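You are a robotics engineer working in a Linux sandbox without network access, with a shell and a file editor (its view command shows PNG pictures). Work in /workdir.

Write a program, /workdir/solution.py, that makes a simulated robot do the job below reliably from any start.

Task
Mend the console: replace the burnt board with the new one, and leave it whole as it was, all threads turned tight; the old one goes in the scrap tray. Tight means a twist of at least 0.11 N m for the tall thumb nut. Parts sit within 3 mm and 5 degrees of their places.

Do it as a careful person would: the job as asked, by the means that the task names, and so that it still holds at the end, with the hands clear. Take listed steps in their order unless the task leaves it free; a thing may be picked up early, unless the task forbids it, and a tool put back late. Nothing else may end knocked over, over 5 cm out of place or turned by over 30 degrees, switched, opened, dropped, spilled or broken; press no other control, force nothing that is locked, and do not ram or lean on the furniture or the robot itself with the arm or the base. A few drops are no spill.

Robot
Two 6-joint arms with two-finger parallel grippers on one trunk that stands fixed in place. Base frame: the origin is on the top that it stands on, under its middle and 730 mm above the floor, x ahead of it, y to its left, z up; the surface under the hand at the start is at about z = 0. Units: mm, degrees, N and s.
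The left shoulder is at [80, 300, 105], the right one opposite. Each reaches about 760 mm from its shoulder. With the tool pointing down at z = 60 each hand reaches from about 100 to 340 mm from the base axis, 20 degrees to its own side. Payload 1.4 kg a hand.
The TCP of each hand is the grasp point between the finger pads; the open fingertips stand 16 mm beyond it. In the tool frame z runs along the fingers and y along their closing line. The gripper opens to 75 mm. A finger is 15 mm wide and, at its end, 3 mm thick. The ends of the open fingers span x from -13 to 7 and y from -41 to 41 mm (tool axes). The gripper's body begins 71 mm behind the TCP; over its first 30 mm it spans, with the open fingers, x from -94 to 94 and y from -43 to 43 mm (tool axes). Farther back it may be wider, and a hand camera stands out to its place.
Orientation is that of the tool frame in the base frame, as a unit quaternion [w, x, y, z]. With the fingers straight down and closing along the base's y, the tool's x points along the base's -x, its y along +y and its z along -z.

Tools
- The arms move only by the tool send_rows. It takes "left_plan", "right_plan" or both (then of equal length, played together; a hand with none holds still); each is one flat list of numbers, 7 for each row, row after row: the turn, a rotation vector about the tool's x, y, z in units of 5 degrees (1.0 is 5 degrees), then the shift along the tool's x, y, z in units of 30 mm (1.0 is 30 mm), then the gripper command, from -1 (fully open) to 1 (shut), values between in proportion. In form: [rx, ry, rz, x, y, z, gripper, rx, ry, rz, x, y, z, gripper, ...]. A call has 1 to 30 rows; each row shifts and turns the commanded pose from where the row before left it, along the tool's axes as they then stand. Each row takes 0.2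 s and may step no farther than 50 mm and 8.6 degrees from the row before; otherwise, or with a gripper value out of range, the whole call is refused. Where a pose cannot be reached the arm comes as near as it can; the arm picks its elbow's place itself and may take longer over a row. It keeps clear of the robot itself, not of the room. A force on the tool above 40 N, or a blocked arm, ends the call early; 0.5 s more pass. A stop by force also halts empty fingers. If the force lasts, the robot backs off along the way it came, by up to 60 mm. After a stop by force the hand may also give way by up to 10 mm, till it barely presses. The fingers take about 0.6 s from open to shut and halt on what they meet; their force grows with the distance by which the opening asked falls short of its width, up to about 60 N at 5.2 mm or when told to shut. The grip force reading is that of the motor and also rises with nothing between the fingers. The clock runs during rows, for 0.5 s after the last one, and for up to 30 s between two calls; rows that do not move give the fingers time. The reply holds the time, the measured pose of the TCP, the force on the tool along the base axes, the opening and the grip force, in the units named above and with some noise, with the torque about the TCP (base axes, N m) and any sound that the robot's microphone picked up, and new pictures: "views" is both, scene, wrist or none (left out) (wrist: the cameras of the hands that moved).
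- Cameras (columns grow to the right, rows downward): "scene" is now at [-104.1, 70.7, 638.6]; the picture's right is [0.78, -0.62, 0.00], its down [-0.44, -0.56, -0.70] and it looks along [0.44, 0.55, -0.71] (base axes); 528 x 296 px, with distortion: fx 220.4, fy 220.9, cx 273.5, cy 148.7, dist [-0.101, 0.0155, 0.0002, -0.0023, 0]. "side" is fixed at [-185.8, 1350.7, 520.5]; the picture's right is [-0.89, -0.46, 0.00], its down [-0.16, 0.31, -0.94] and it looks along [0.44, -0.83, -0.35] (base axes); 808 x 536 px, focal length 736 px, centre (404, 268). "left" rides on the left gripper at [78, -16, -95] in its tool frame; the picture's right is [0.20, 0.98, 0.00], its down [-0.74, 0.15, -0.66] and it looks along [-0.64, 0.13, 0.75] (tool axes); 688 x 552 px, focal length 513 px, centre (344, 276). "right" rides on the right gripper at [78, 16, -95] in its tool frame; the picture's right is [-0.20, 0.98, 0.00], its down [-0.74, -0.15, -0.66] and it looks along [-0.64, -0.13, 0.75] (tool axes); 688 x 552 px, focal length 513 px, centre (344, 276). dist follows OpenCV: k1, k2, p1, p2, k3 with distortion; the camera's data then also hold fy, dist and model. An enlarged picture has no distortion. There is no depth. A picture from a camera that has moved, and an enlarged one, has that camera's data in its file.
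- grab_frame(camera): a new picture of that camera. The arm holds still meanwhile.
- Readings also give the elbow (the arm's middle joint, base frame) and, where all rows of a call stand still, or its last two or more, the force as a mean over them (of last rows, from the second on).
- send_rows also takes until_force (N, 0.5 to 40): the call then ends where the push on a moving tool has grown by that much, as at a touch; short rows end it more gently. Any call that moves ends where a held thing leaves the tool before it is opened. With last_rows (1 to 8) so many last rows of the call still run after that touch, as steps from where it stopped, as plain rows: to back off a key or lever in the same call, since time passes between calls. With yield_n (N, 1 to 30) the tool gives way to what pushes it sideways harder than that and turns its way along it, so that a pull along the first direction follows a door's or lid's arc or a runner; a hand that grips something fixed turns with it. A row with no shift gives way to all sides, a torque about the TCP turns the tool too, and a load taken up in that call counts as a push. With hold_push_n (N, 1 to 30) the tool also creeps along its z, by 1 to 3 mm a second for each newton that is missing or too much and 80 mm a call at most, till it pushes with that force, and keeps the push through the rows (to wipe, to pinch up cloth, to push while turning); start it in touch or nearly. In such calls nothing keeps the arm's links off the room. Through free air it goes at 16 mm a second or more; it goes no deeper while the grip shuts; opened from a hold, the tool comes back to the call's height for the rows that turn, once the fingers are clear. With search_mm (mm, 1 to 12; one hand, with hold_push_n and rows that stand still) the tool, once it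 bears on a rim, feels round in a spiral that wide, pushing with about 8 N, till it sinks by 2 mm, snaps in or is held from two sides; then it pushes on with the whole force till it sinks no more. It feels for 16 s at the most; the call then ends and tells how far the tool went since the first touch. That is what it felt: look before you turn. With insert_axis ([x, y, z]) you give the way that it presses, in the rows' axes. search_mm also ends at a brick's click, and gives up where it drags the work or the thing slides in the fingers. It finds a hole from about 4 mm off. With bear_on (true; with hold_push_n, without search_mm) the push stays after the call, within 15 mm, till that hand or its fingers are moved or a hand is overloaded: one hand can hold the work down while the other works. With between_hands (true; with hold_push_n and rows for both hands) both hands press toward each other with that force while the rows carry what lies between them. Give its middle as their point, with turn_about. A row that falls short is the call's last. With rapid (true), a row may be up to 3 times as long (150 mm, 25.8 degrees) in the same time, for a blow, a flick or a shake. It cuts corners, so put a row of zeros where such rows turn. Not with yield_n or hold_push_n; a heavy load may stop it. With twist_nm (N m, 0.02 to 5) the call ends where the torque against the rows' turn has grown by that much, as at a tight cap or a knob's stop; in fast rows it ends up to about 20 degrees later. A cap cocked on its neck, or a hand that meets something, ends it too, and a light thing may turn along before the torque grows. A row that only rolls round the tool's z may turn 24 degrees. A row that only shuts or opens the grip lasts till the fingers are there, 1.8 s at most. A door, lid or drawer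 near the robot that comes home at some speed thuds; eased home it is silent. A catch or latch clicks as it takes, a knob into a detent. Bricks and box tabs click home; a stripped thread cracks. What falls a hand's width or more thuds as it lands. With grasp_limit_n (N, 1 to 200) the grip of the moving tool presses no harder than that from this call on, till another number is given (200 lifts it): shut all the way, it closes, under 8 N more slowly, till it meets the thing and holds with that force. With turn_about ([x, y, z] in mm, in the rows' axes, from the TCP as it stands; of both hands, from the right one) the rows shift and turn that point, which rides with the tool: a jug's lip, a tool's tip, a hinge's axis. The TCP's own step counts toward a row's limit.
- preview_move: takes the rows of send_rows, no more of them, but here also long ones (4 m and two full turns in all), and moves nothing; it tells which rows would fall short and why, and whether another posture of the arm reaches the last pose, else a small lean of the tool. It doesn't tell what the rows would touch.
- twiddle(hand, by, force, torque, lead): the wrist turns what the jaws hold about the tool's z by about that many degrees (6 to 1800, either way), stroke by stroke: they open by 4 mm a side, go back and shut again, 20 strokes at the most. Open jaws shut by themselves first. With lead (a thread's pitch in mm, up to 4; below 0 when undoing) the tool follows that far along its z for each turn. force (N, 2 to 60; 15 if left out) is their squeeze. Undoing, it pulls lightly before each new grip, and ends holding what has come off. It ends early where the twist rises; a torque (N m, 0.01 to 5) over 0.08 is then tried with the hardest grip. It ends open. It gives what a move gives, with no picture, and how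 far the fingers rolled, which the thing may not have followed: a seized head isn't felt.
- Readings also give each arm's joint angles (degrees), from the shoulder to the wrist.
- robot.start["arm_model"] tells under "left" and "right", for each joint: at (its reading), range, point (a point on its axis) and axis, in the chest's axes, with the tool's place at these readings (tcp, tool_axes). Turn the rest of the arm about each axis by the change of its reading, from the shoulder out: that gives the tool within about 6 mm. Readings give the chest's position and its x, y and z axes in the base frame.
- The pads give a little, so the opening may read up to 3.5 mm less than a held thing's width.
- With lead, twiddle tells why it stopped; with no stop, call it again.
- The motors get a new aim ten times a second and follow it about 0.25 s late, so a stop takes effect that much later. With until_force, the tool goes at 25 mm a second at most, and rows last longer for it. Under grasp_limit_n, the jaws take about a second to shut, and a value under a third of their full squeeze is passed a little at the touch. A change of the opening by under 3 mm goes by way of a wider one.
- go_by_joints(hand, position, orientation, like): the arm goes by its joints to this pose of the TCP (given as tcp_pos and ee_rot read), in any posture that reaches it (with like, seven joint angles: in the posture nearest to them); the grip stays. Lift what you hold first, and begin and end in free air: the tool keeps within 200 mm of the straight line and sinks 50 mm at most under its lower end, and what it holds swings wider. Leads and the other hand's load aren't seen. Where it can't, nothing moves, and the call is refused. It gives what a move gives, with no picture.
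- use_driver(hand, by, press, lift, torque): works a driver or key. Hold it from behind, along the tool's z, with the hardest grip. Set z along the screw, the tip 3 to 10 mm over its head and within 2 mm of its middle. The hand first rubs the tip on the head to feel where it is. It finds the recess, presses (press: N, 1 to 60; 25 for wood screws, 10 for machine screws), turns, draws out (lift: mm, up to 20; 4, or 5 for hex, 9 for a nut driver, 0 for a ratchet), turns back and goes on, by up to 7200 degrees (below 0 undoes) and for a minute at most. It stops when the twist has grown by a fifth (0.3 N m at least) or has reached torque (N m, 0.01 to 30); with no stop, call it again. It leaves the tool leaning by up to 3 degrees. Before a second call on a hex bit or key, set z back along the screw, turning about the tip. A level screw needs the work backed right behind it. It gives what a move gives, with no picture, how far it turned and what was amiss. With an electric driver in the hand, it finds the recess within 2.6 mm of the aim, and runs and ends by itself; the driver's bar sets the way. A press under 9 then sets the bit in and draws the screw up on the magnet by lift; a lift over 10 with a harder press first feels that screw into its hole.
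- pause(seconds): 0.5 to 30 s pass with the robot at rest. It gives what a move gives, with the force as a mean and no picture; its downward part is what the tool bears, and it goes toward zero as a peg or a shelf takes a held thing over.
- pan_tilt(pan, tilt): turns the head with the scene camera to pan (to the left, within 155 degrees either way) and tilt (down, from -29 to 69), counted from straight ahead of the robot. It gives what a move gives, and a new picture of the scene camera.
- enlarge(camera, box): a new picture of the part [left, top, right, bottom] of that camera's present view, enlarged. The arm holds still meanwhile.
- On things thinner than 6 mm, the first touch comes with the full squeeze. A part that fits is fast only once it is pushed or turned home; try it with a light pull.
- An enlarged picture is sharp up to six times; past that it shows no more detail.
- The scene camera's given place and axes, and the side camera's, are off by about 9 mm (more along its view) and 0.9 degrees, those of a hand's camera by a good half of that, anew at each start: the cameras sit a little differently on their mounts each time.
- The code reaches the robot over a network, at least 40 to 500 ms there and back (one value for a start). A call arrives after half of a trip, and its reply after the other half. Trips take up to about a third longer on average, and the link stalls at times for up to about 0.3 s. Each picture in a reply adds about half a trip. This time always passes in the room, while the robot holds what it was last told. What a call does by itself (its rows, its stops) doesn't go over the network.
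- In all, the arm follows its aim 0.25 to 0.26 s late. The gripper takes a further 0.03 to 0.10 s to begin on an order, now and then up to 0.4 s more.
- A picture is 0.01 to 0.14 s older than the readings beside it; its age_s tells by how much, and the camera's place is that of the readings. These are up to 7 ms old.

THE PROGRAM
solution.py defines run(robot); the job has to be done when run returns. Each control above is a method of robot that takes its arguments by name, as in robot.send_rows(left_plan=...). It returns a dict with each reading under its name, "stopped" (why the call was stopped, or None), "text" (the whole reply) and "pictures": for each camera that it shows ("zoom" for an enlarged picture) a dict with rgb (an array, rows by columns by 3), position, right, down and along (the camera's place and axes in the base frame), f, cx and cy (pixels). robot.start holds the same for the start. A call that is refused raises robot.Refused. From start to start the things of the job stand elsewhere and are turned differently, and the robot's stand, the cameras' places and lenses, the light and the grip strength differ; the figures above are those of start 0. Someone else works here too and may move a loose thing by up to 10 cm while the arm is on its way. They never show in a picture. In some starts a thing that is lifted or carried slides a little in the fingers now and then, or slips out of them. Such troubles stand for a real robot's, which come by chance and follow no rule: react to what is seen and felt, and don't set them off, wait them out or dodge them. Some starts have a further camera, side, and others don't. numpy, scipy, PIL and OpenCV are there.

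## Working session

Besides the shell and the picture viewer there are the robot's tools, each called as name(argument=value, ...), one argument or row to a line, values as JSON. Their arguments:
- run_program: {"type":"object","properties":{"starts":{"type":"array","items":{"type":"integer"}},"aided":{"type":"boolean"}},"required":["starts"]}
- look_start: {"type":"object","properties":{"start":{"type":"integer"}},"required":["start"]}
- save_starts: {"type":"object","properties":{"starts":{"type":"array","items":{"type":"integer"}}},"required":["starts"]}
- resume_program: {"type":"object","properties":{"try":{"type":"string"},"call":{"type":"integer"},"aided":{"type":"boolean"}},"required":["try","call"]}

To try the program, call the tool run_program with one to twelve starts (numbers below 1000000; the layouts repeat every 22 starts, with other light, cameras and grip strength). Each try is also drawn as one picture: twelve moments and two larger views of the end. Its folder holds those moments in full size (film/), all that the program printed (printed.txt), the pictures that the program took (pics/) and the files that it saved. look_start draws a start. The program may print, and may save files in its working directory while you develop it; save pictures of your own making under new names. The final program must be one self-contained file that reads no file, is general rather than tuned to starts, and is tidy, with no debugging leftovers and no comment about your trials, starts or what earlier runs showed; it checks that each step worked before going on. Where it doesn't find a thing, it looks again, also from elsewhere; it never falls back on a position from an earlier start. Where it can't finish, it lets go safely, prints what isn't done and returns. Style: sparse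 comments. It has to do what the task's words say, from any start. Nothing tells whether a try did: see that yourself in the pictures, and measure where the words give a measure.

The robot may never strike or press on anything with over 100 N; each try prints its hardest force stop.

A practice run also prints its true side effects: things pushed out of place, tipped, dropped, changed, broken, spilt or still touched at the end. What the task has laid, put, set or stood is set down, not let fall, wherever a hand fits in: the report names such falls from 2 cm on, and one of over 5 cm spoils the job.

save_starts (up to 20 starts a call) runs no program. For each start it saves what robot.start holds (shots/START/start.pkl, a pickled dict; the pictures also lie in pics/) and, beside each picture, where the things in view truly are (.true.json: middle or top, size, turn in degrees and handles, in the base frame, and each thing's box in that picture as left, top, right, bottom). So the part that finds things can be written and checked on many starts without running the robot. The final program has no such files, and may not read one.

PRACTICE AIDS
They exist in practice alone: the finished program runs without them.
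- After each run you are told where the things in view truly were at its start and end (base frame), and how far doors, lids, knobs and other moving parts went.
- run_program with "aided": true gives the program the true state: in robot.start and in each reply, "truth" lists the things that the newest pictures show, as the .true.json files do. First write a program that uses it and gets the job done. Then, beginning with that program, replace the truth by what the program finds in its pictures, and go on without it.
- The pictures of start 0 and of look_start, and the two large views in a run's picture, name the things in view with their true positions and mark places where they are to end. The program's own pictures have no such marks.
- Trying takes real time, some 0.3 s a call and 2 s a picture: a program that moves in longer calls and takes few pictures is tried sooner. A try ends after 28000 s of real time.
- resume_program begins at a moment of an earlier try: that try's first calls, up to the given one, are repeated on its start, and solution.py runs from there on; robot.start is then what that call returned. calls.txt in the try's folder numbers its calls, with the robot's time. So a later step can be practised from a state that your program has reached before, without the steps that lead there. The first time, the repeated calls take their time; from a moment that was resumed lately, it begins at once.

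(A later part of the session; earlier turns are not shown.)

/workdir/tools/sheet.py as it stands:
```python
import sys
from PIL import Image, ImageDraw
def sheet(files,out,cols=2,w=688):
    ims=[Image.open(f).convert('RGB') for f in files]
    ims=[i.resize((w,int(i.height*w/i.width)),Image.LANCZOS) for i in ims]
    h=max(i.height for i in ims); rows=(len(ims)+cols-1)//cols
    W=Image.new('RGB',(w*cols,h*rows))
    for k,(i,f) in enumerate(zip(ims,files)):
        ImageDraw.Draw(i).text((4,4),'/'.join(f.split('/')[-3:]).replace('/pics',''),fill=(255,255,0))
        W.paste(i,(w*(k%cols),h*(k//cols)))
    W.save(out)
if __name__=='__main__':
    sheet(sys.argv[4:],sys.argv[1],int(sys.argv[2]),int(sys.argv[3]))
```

```bash
cd /workdir && awk '/STEP 8/{f=1} f' runs/023_start110/log.txt | grep -v "joints allow" | sed 's/  */ /g; s/\[ /[/g' | cut -c1-150 | tail -n +12; grep -A12 "> hunt left thumb nut" runs/023_start110/log.txt | sed 's/  */ /g; s/\[ /[/g' | cut -c1-150 | head -12
```

```text
 710.9 c419 mv go 1 [270.5 376.5 85.6 90.6 -0.5 -0.2] err [-0.3 0.3 0.7 -0. 0. -0. ] F [-0.3 -0.4 -2.7] M 0.02 gap 13.4
 710.9 c419 > insert 
 714.3 c420 mv go 14 [423.7 318.5 154. 89.9 -0.3 -0.3] err [-0.6 1.8 2. 0.3 -0.3 0.1] F [-2.6 -0.8 -3.2] M -0.03 gap 13.2
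 714.3 c421 fit#75 top shell 0.91 [3.7 1.5 -1.1 0.2 -0.2 0. ]
 714.3 c421 see top shell [401.3 313.5 30.3 -90.2] 3.4 bend [-2.3 3.3]
 715.6 c422 mv go 1 [425.4 313.8 144.3 89.8 0.1 -0.2] err [0.1 0.3 -0.6 0.2 0.1 0.1] F [1.3 -0.6 0.1] M -0.03 gap 13.2
 715.6 c423 fit#76 cartridge NONE
 715.6 c423 HELD off [-0.6 -0. 59.4 -0.1 0.2 0. ] inhand [-0.1 0. 1.4 -0. 0. -0. ]
 715.6 c423 fit#77 top shell 0.88 [0.9 0.2 0.4 0. -0.1 0. ]
 715.6 c423 see top shell [401.4 312.9 30.7 -90.2] 0.6 bend [-2.1 3.3]
 717.2 c424 mv go 2 [425.9 312.4 138.4 90. 0.1 -0. ] err [0.5 -0.5 -0.9 0. 0.1 0.2] F [2.6 1. 0.9] M 0.01 gap 13.2
 717.2 c425 fit#78 cartridge 0.60 [1.8 0.5 -1.8 -2. 3.7 -0.2]
 717.2 c425 HELD off [2.3 0.8 51.3 -2.2 3.7 0. ] inhand [-6.3 2.9 -0.1 2. 3.7 -0.2]
 717.2 c425 fit#79 top shell 0.88 [0.2 0.1 0.8 0.1 0. -0. ]
 717.2 c425 see top shell [401.3 312.7 31.6 -90.2] 0.2 bend [-2.1 3.4]
 718.8 c426 mv go 2 [422.9 320.4 134.4 90.2 -1.6 3.1] err [0.4 1.5 -3.2 0.6 0.4 0.3] F [2.8 0.3 -0.1] M 0.03 gap 13.2
 718.8 c427 fit#80 cartridge 0.51 [0.3 0.5 -0.2 -1.8 -0.2 0.1]
 718.8 c427 HELD off [-1.9 0. 46.5 -0.2 0.3 0.5] inhand [-6.4 2.7 -0.3 1.8 3.5 0.1]
 718.8 c427 fit#81 top shell 0.82 [-3.2 -0.4 -0.1 -0.1 0. 0.2]
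 718.8 c427 see top shell [401.1 315.9 31.4 -90. ] 3.2 bend [-2.2 3.3]
 720.3 c428 mv go 1 [422.1 321.8 137.7 89.8 -2. 3.6] err [-0.3 -0.5 1. -0.1 -0.1 -0. ] F [0.8 -0.5 -1.8] M -0.01 gap 13.2
 720.3 c429 fit#82 cartridge 0.55 [0.1 0.5 0. -1.8 -0. 0.1]
 720.3 c429 HELD off [0.7 -0.1 50.1 0.1 -0.1 0.1] inhand [-6.4 2.7 -0.2 1.8 3.4 0.2]
 720.3 c429 fit#83 top shell 0.83 [0.1 -0.2 0.4 0. 0. 0.1]
 720.3 c429 see top shell [400.8 315.7 31.8 -89.9] 0.3 bend [-2.2 3.3]
 722.7 c430 mv go 4 [422.4 322.3 130.3 89.5 -2. 3.7] err [0.3 0.1 0.3 -0.3 -0.2 -0.3] F [3. -0.4 0.9] M 0.02 gap 13.2
 729.3 c431 ! send_rows {'heard': 'pop, snap'}
 730.7 c432 mv go 31 [422.6 318.4 100.2 89.6 -4.3 4.2] err [0.5 -3.8 30.2 -0.8 -2.5 -0.2] F [-1. 1.9 19.2] M -0.14 gap 13.4
 735.9 c433 mv go 20 [422.1 317.8 99.4 89.7 -5.2 4.3] err [-0. -4.4 37.4 -0.9 -3.4 -0.1] F [-1.6 2.9 23.3] M -0.2 gap 13.5
 738.7 c434 ! send_rows {'heard': 'pop'}
 738.7 c434 mv go 10 [421.4 317. 139.5 89.7 -5.3 3.7] err [-0.7 -0.8 0.9 0.6 -0.1 0. ] F [-3.3 -0.2 -2.8] M -0.02 gap 13.4
 739.7 c435 mv go 2 [423.7 319.8 143.1 89.6 -2.7 3.9] err [1.6 -2.4 1.1 -0.5 -0.9 -0.3] F [-2.2 -1.4 -2. ] M 0.02 gap 13.4
 739.7 c436 fit#84 cartridge NONE
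 739.7 c436 HELD off [3. 2.6 55.2 0.9 -0.5 -0.2] inhand [-6.4 2.7 -0.2 1.8 3.4 0.2]
 739.7 c436 fit#85 top shell 0.85 [-0.7 0.2 -1.4 -0. 0. 0.1]
 739.7 c436 see top shell [401.1 316.3 30.3 -89.8] 0.6 bend [-2.3 3.3]
 741.2 c437 mv go 2 [424.1 320.3 137.6 90. -2. 4.1] err [1.7 -2.5 1. -0.6 -0.2 -0. ] F [0.4 -1.3 1.3] M -0.01 gap 13.4
 741.2 c438 fit#86 cartridge 0.68 [-0.4 0.2 -7.5 -1.1 -0.7 0.1]
 741.2 c438 HELD off [2.9 1.9 43.6 0.9 -1.3 0. ] inhand [-5. 1.6 -7.8 1.1 2.8 0.2]
 741.2 c438 fit#87 top shell 0.78 [-0.3 -0.1 -0.4 -0.1 0. 0. ]
 741.2 c438 see top shell [401.2 316.5 29.9 -89.7] 0.2 bend [-2.3 3.2]
 742.9 c439 mv go 2 [423.4 318.3 144.3 90. -1.6 3.5] err [-0.1 -3.3 1.6 -0.8 -0.5 -0.1] F [-3.7 -1.2 -2.5] M 0.0 gap 13.3
 742.9 c440 fit#88 cartridge 0.64 [-0.4 0.1 -6. -0.1 -0.8 0.1]
 742.9 c440 HELD off [4. 0.6 44.7 1.4 -1.5 -0.1] inhand [-3.5 0.3 -13.8 0.1 2. 0.1]
 742.9 c440 fit#89 top shell 0.83 [2.2 -0.6 -0.3 -0. 0. -0.2]
 742.9 c440 see top shell [400.7 314.2 29.7 -90. ] 2.4 bend [-2.4 3.1]
 744.4 c441 mv go 2 [423.6 320.6 148.7 90. 0. 1.8] err [-0.8 2.9 0.2 0.2 0.1 0.1] F [-3.3 -0.3 -2.3] M -0.01 gap 13.3
 744.4 c442 fit#90 cartridge 0.69 [-1.8 -0.1 -1.2 -0.2 0.9 0.1]
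 744.4 c442 HELD off [-4.9 -1.1 48. -0.2 1.1 0.1] inhand [-3.1 0.2 -15. 0.2 2.9 0.1]
 744.4 c442 fit#91 top shell 0.91 [0.9 0.2 0.4 0.1 -0.1 -0.2]
 744.4 c442 see top shell [400.7 313.5 30. -90.2] 0.7 bend [-2.2 3.2]
 746.0 c443 mv go 2 [423. 317.5 149.6 89.7 0.3 2.3] err [-1.5 0.9 -0.5 0.6 0.4 -0. ] F [-2.9 0.1 -2.7] M 0.05 gap 13.3
 746.0 c444 fit#92 cartridge 0.84 [-0.3 -0.2 -0.2 -0.2 0.1 0.1]
 746.0 c444 HELD off [-2. -2.2 48.4 -0.5 0.7 -0.1] inhand [-3. 0.2 -15.2 0.2 3. 0.1]
 746.0 c444 fit#93 top shell 0.89 [0.9 -0.1 -0. -0.1 -0.1 -0.1]
 746.0 c444 see top shell [400.8 313. 30. -90.2] 0.6 bend [-2.1 3.2]
 747.3 c445 mv go 1 [424.6 318.6 150.5 89.7 -0.1 2.7] err [0. 2.7 0.3 0.4 0.1 0. ] F [-3.1 -0.8 -2.5] M 0.01 gap 13.3
 747.3 c446 fit#94 cartridge 0.78 [-0.9 -0.1 -0.6 -0.2 0.5 0.1]
 747.3 c446 HELD off [-4.2 -0.1 48.8 -0. 0.9 0. ] inhand [-2.9 0.1 -15.7 0.2 3.6 0.1]
 747.3 c446 fit#95 top shell 0.87 [-2.8 0.3 -0.1 0. 0.1 0.3]
 747.3 c446 see top shell [400.9 315.6 29.9 -89.9] 2.7 bend [-2.2 3.2]
 749.5 c447 mv go 4 [426.4 317.9 141.9 89.8 -0.3 3.3] err [1.6 -0.6 -1.7 0.3 -0.1 -0.2] F [3.7 -0. 1.1] M 0.05 gap 13.3
 756.2 c448 ! send_rows {'heard': 'snap'}
 757.3 c449 mv go 30 [424.8 316.8 100.5 89.8 -1.8 4.1] err [0. -1.7 16.9 -0.6 -1.6 -0.1] F [0.8 1.9 14.5] M -0.03 gap 13.3
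 759.5 c451 grip (29.5,) 29.3 [424.5 316.6 102.5 89.8 -1.9 4.1]
 761.0 c452 mv go 5 [424.4 316.3 137.3 89.8 -2. 4.2] err [-0.1 -0.3 0.8 -0.1 -0.1 -0.1] F [-2.7 -0.7 -0.8] M -0.02 gap 29.3
 761.0 c453 fit#96 top shell 0.91 [2.1 0.1 0.4 -0.1 -0. -0.2]
 761.0 c453 see top shell [401.2 313.5 30.2 -90.2] 2.1 bend [-2.2 3.1]
 761.0 c453 fit#97 cartridge 0.82 [-0.5 -0.5 -0.4 -0.2 0.1 0.2]
 761.0 c453 MISFIT cartridge [-0.5 -0.5 -0.4 -0.2 0.1 0.2]
 761.0 c453 STEP 9 take the hands away
 765.0 c454 mv go 14 [200.3 541.9 157.8 60.7 -0.2 -0.5] err [0.4 -0.8 2.8 0.5 -0.2 0.7] F [0.7 0.1 -0.9] M 0.0 gap 29.3
 765.0 c454 END
 399.2 c243 > hunt left thumb nut
 403.7 c244 mv go 18 [317.4 268.4 137.9 -6.2 -0.1 0.2] err [-0.7 -1.4 2.9 -0.2 -0.2 0.5] F [-2.2 0.8 -1.3] M 0.04 gap 74.9
 403.7 c245 fit#41 thumb nut 0.83 [-40.2 39.8 1.4 -0. 0. -0. ]
 403.7 c245 see thumb nut [306.2 228. 7.4 87.2] 56.6 bend [-2.1 3.4]
 403.7 c245 STEP 6 turn the thumb nut tight
 408.3 c246 mv go 18 [303.7 228.4 81.3 86.7 0.5 0.1] err [-2.5 0.4 2.4 -0.1 0.5 -0.6] F [-0.5 -1. 1.8] M -0.02 gap 50.8
 408.3 c247 fit#42 thumb nut 0.86 [0.6 -1.7 1. 0. 0. -0.4]
 408.3 c247 see thumb nut [308. 228.5 8.5 86.9] 1.9 bend [-2.1 3.4]
 410.4 c248 mv go 4 [310.3 228.1 54.1 87.3 -0.2 -0. ] err [2.3 -0.4 0.1 0. -0.2 0.4] F [-0.3 -0.7 0.3] M -0.02 gap 38.6
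 411.4 c249 mv settle 1 [307. 228.4 53. 87. 0.4 -0.1] err [-1. -0.1 -1. 0.1 0.4 0.1] F [1.7 -1.1 1. ] M 0.06 gap 38.6
 411.4 c250 fit#43 thumb nut 0.83 [-0. -0.2 0.5 0. -0. -1. ]
 411.4 c250 see thumb nut [308.2 228.5 9. 85.8] 1.1 bend [-2.1 3.4]
```

```bash
cd /workdir && grep -E "fit#|spot " runs/023_start112/log.txt | awk '$1>320' | head -14 | cut -c1-120;  grep -E "fit#|spot " runs/023_start117/log.txt | awk '$1>493' | head -12| cut -c1-120; a=$(grep -E "fit#" runs/023_start112/log.txt | awk '$1>320' | head -3 | sed 's/.*fit#\([0-9]*\).*/\1/' | xargs printf "runs/023_start112/fit/%03d.jpg "); b=$(grep -E "fit#" runs/023_start117/log.txt | awk '$1>493' | head -3 | sed 's/.*fit#\([0-9]*\).*/\1/' | xargs printf "runs/023_start117/fit/%03d.jpg "); python3 tools/sheet.py view/a.png 3 560 $a $b
```

```text
 328.2 c180   fit#21 thumb nut NONE
 332.7 c182   fit#22 thumb nut NONE
 339.8 c184   fit#23 thumb nut NONE
 351.7 c190   spot thumb nut [282.1  -0.    6.   93.9] 0.73
 360.6 c193   fit#24 thumb nut NONE
 364.9 c195   fit#25 thumb nut NONE
 371.9 c197   fit#26 thumb nut NONE
 385.1 c203   spot thumb nut [284.9 -33.2   6.   87.2] 0.73
 394.4 c206   fit#27 thumb nut NONE
 398.7 c208   fit#28 thumb nut NONE
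 406.0 c210   fit#29 thumb nut NONE
 413.4 c214   fit#30 thumb nut NONE
 417.7 c216   fit#31 thumb nut NONE
 425.0 c218   fit#32 thumb nut NONE
 501.7 c237   fit#40 thumb nut NONE
 507.0 c239   fit#41 thumb nut NONE
 514.5 c241   fit#42 thumb nut NONE
 528.2 c247   spot thumb nut [287.  355.    6.   77.1] 0.8
 533.9 c249   fit#43 thumb nut NONE
 539.1 c251   fit#44 thumb nut NONE
 546.8 c253   fit#45 thumb nut NONE
 559.1 c258   spot thumb nut [286.7 355.    6.   72.3] 0.79
 564.9 c260   fit#46 thumb nut NONE
 570.1 c262   fit#47 thumb nut NONE
 577.7 c264   fit#48 thumb nut NONE
 586.6 c268   fit#49 thumb nut NONE
```

View /workdir/view/a.png

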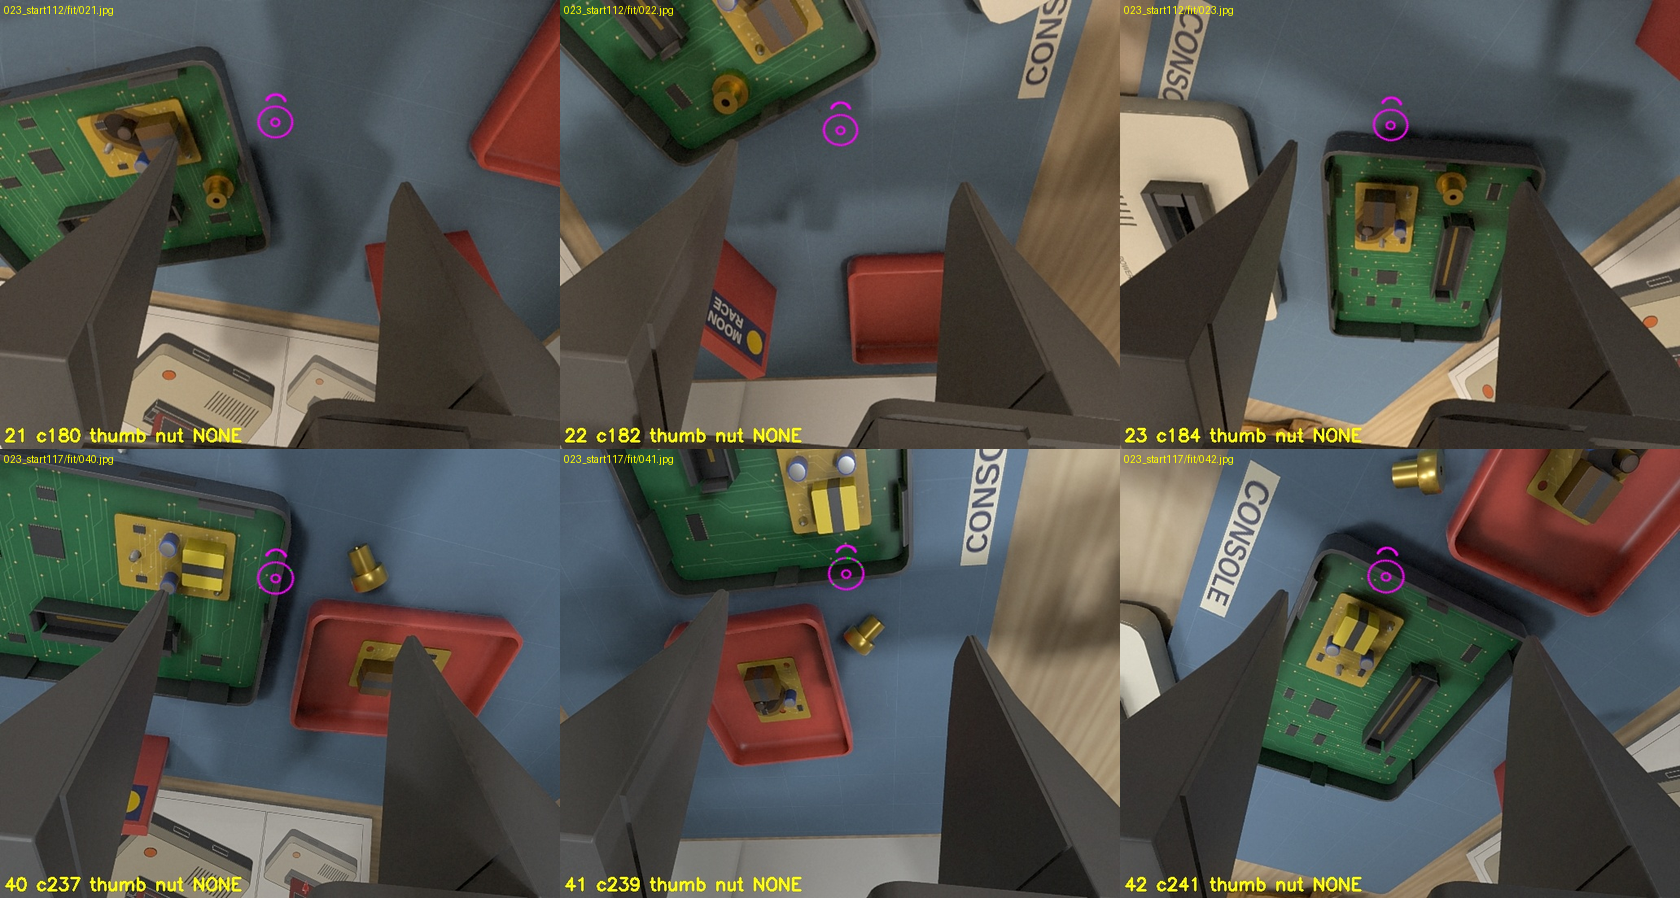

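```bash
cd /workdir; cp -r src /tmp/src_023; for a in "113 c217" "120 c225" "121 c386"; do set -- $a; echo "== $1"; grep -v "joints allow" runs/023_start$1/log.txt | grep -B3 -A4 " $2  > hunt" | sed 's/  */ /g; s/\[ /[/g' | cut -c1-130; done; for k in $(seq 110 121); do echo -n "$k: "; grep -E "fit#" runs/023_start$k/log.txt | awk '{n++; if($0~/NONE/)z++} END{print n, z+0}'; done | xargs; grep -h MISFIT runs/023_start*/log.txt | grep -v shell | sed 's/  */ /g; s/\[ /[/g' | cut -d' ' -f4- | head -30
```

```text
== 113
 456.1 c216 mv go 26 [303.5 263.9 70. -75. 0.9 -0.1] err [-4.2 0. -5.4 0.1 0.9 -0.2] F [-0.4 -0.1 0.9] M 0.02 gap 19.1
 456.1 c217 fit#29 console NONE
 456.1 c217 see console [352.8 220. 9.4 -74.8] None bend [-0.5 5.8]
 456.1 c217 > hunt left console
 461.4 c218 mv go 12 [324.9 227.5 133.1 -16. -0.5 0. ] err [1. -0.4 -1.9 0.1 -0.5 -0.7] F [-2.5 0.2 -1.2] M -0.01 gap 19.1
 461.4 c219 fit#30 console 0.66 [-3.7 2.2 -3.5 0.1 0.2 -0.1]
 461.4 c219 see console [354. 224.2 5.9 -74.8] 4.3 bend [-0.5 5.8]
 467.2 c220 mv go 12 [308.5 268.2 71.7 -74.4 0. 0.2] err [-0.5 0.1 -0.2 -0.3 -0. 0.4] F [0.1 -0.6 0.4] M 0.0 gap 19.1
== 120
 391.2 c224 mv go 26 [250.9 374.2 74.8 87.4 1.5 0.6] err [-5.1 -0.7 -1.7 -0.6 1.5 -0.1] F [0.7 -1. 2. ] M -0.02 gap 50.1
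 391.2 c225 fit#38 thumb nut NONE
 391.2 c225 see thumb nut [256. 374.9 5. 87.5] None bend [-1.2 -0.5]
 391.2 c225 > hunt left thumb nut
 395.3 c226 mv go 14 [227.8 364.8 135.8 21.4 -1.1 -0.5] err [-0.4 0.5 0.8 0.5 -1.1 0.5] F [0.3 1.3 -1.7] M 0.03 gap 75.0
 395.3 c227 fit#39 thumb nut 0.90 [44.8 -74.8 1.7 0. -0. -0.1]
 395.3 c227 see thumb nut [332.7 416.4 6.8 87.4] 87.2 bend [-1.2 -0.5]
 399.3 c228 mv go 15 [328.5 414.5 77.5 87.4 0.9 0.6] err [-4.2 -1.9 -0.8 -0.6 0.9 -0. ] F [0.4 0.7 -0.3] M -0.03 gap 50.2
== 121
 683.9 c385 mv go 1 [408.2 103.1 85.2 -92.6 1. 0.2] err [-2.8 1.7 0.2 0.5 0.6 -0.1] F [3.2 -0.8 0.8] M -0.03 gap 75.0
 683.9 c386 fit#71 top shell NONE
 683.9 c386 see top shell [386.7 102. 3.2 -92.6] None bend [3.1 0.5]
 683.9 c386 > hunt left top shell
 687.8 c387 mv go 13 [358.9 118.4 134.1 -31.6 0.2 0.2] err [-0.5 -0.1 -0.9 -0.2 0.2 -0.4] F [-1.2 -0.7 -1.3] M -0.05 gap 75.0
 687.8 c388 fit#72 top shell 0.81 [16.9 -72.2 2.4 0.4 -0.3 3.4]
 687.8 c388 see top shell [313.9 88.4 6.2 -89.2] 74.2 bend [3.1 0.5]
 691.5 c389 mv go 12 [335.9 90.5 86.9 -88.8 0.3 0.7] err [-1.9 1.1 -1.3 0.3 0.3 0.4] F [3.6 -2. 0.1] M 0.01 gap 75.0
110: 98 2 111: 82 0 112: 48 27 113: 220 2 114: 80 0 115: 173 0 116: 70 0 117: 67 27 118: 82 0 119: 86 0 120: 89 2 121: 93 2
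MISFIT new board [0.1 0.5 0.5 0.1 0.3 -0.2]
MISFIT thumb nut [0. -0.2 0.3 0. -0. 0. ]
MISFIT cartridge [-0.5 -0.5 -0.4 -0.2 0.1 0.2]
MISFIT new board [0.4 -0.6 0.4 0. 0.3 -0.2]
MISFIT thumb nut [0.1 -0.4 1. -0. -0. 0.6]
MISFIT cartridge [-0.5 -0.2 -0.5 -0.1 0.3 0.3]
MISFIT new board [0.6 -0.1 0.1 -0. -0.6 -0.5]
MISFIT thumb nut [-1.3 0.3 -0. 0. -0.1 -0.1]
MISFIT new board [0.1 0.3 0.5 0.1 0.2 -0.3]
MISFIT thumb nut [-0.1 -0.4 0.5 0. -0. -0.1]
MISFIT cartridge [-0.7 -0.1 -0.7 -0.2 0.4 -0.4]
MISFIT new board [-0.4 0.2 0.6 -0. 0.1 0.2]
MISFIT thumb nut [-1.1 -1.7 1.4 0.1 -0. -0.3]
MISFIT new board [-0.4 0.3 0.4 -0.1 0.3 0.5]
MISFIT new board [-0.1 -0.4 0.6 0.1 -0. 0. ]
MISFIT thumb nut [-0.1 -0. 0.5 -0. -0. 0.1]
MISFIT cartridge [-1. 0.2 0.5 0.4 0.3 -0.2]
MISFIT new board [-0.6 0.2 1.1 -0.3 0.3 -0.2]
MISFIT thumb nut [-0.5 -0.1 1.1 -0. -0. 0.2]
MISFIT cartridge [-0.1 -0.3 -0.3 -0. 0.1 -0.5]
MISFIT new board [-0.2 0.4 0.7 0.2 0.4 -0.1]
MISFIT thumb nut [0.1 0.1 0.1 -0. 0. -0. ]
MISFIT cartridge [0.2 -0.4 -0.4 0.1 -0.3 -0.2]
MISFIT new board [0.7 0.5 0.6 0. 0.1 -0.2]
MISFIT thumb nut [0. -0.1 0.3 -0. -0. 0.3]
MISFIT cartridge [-0.9 -0.3 0.3 -0.2 0.4 -0.4]
```

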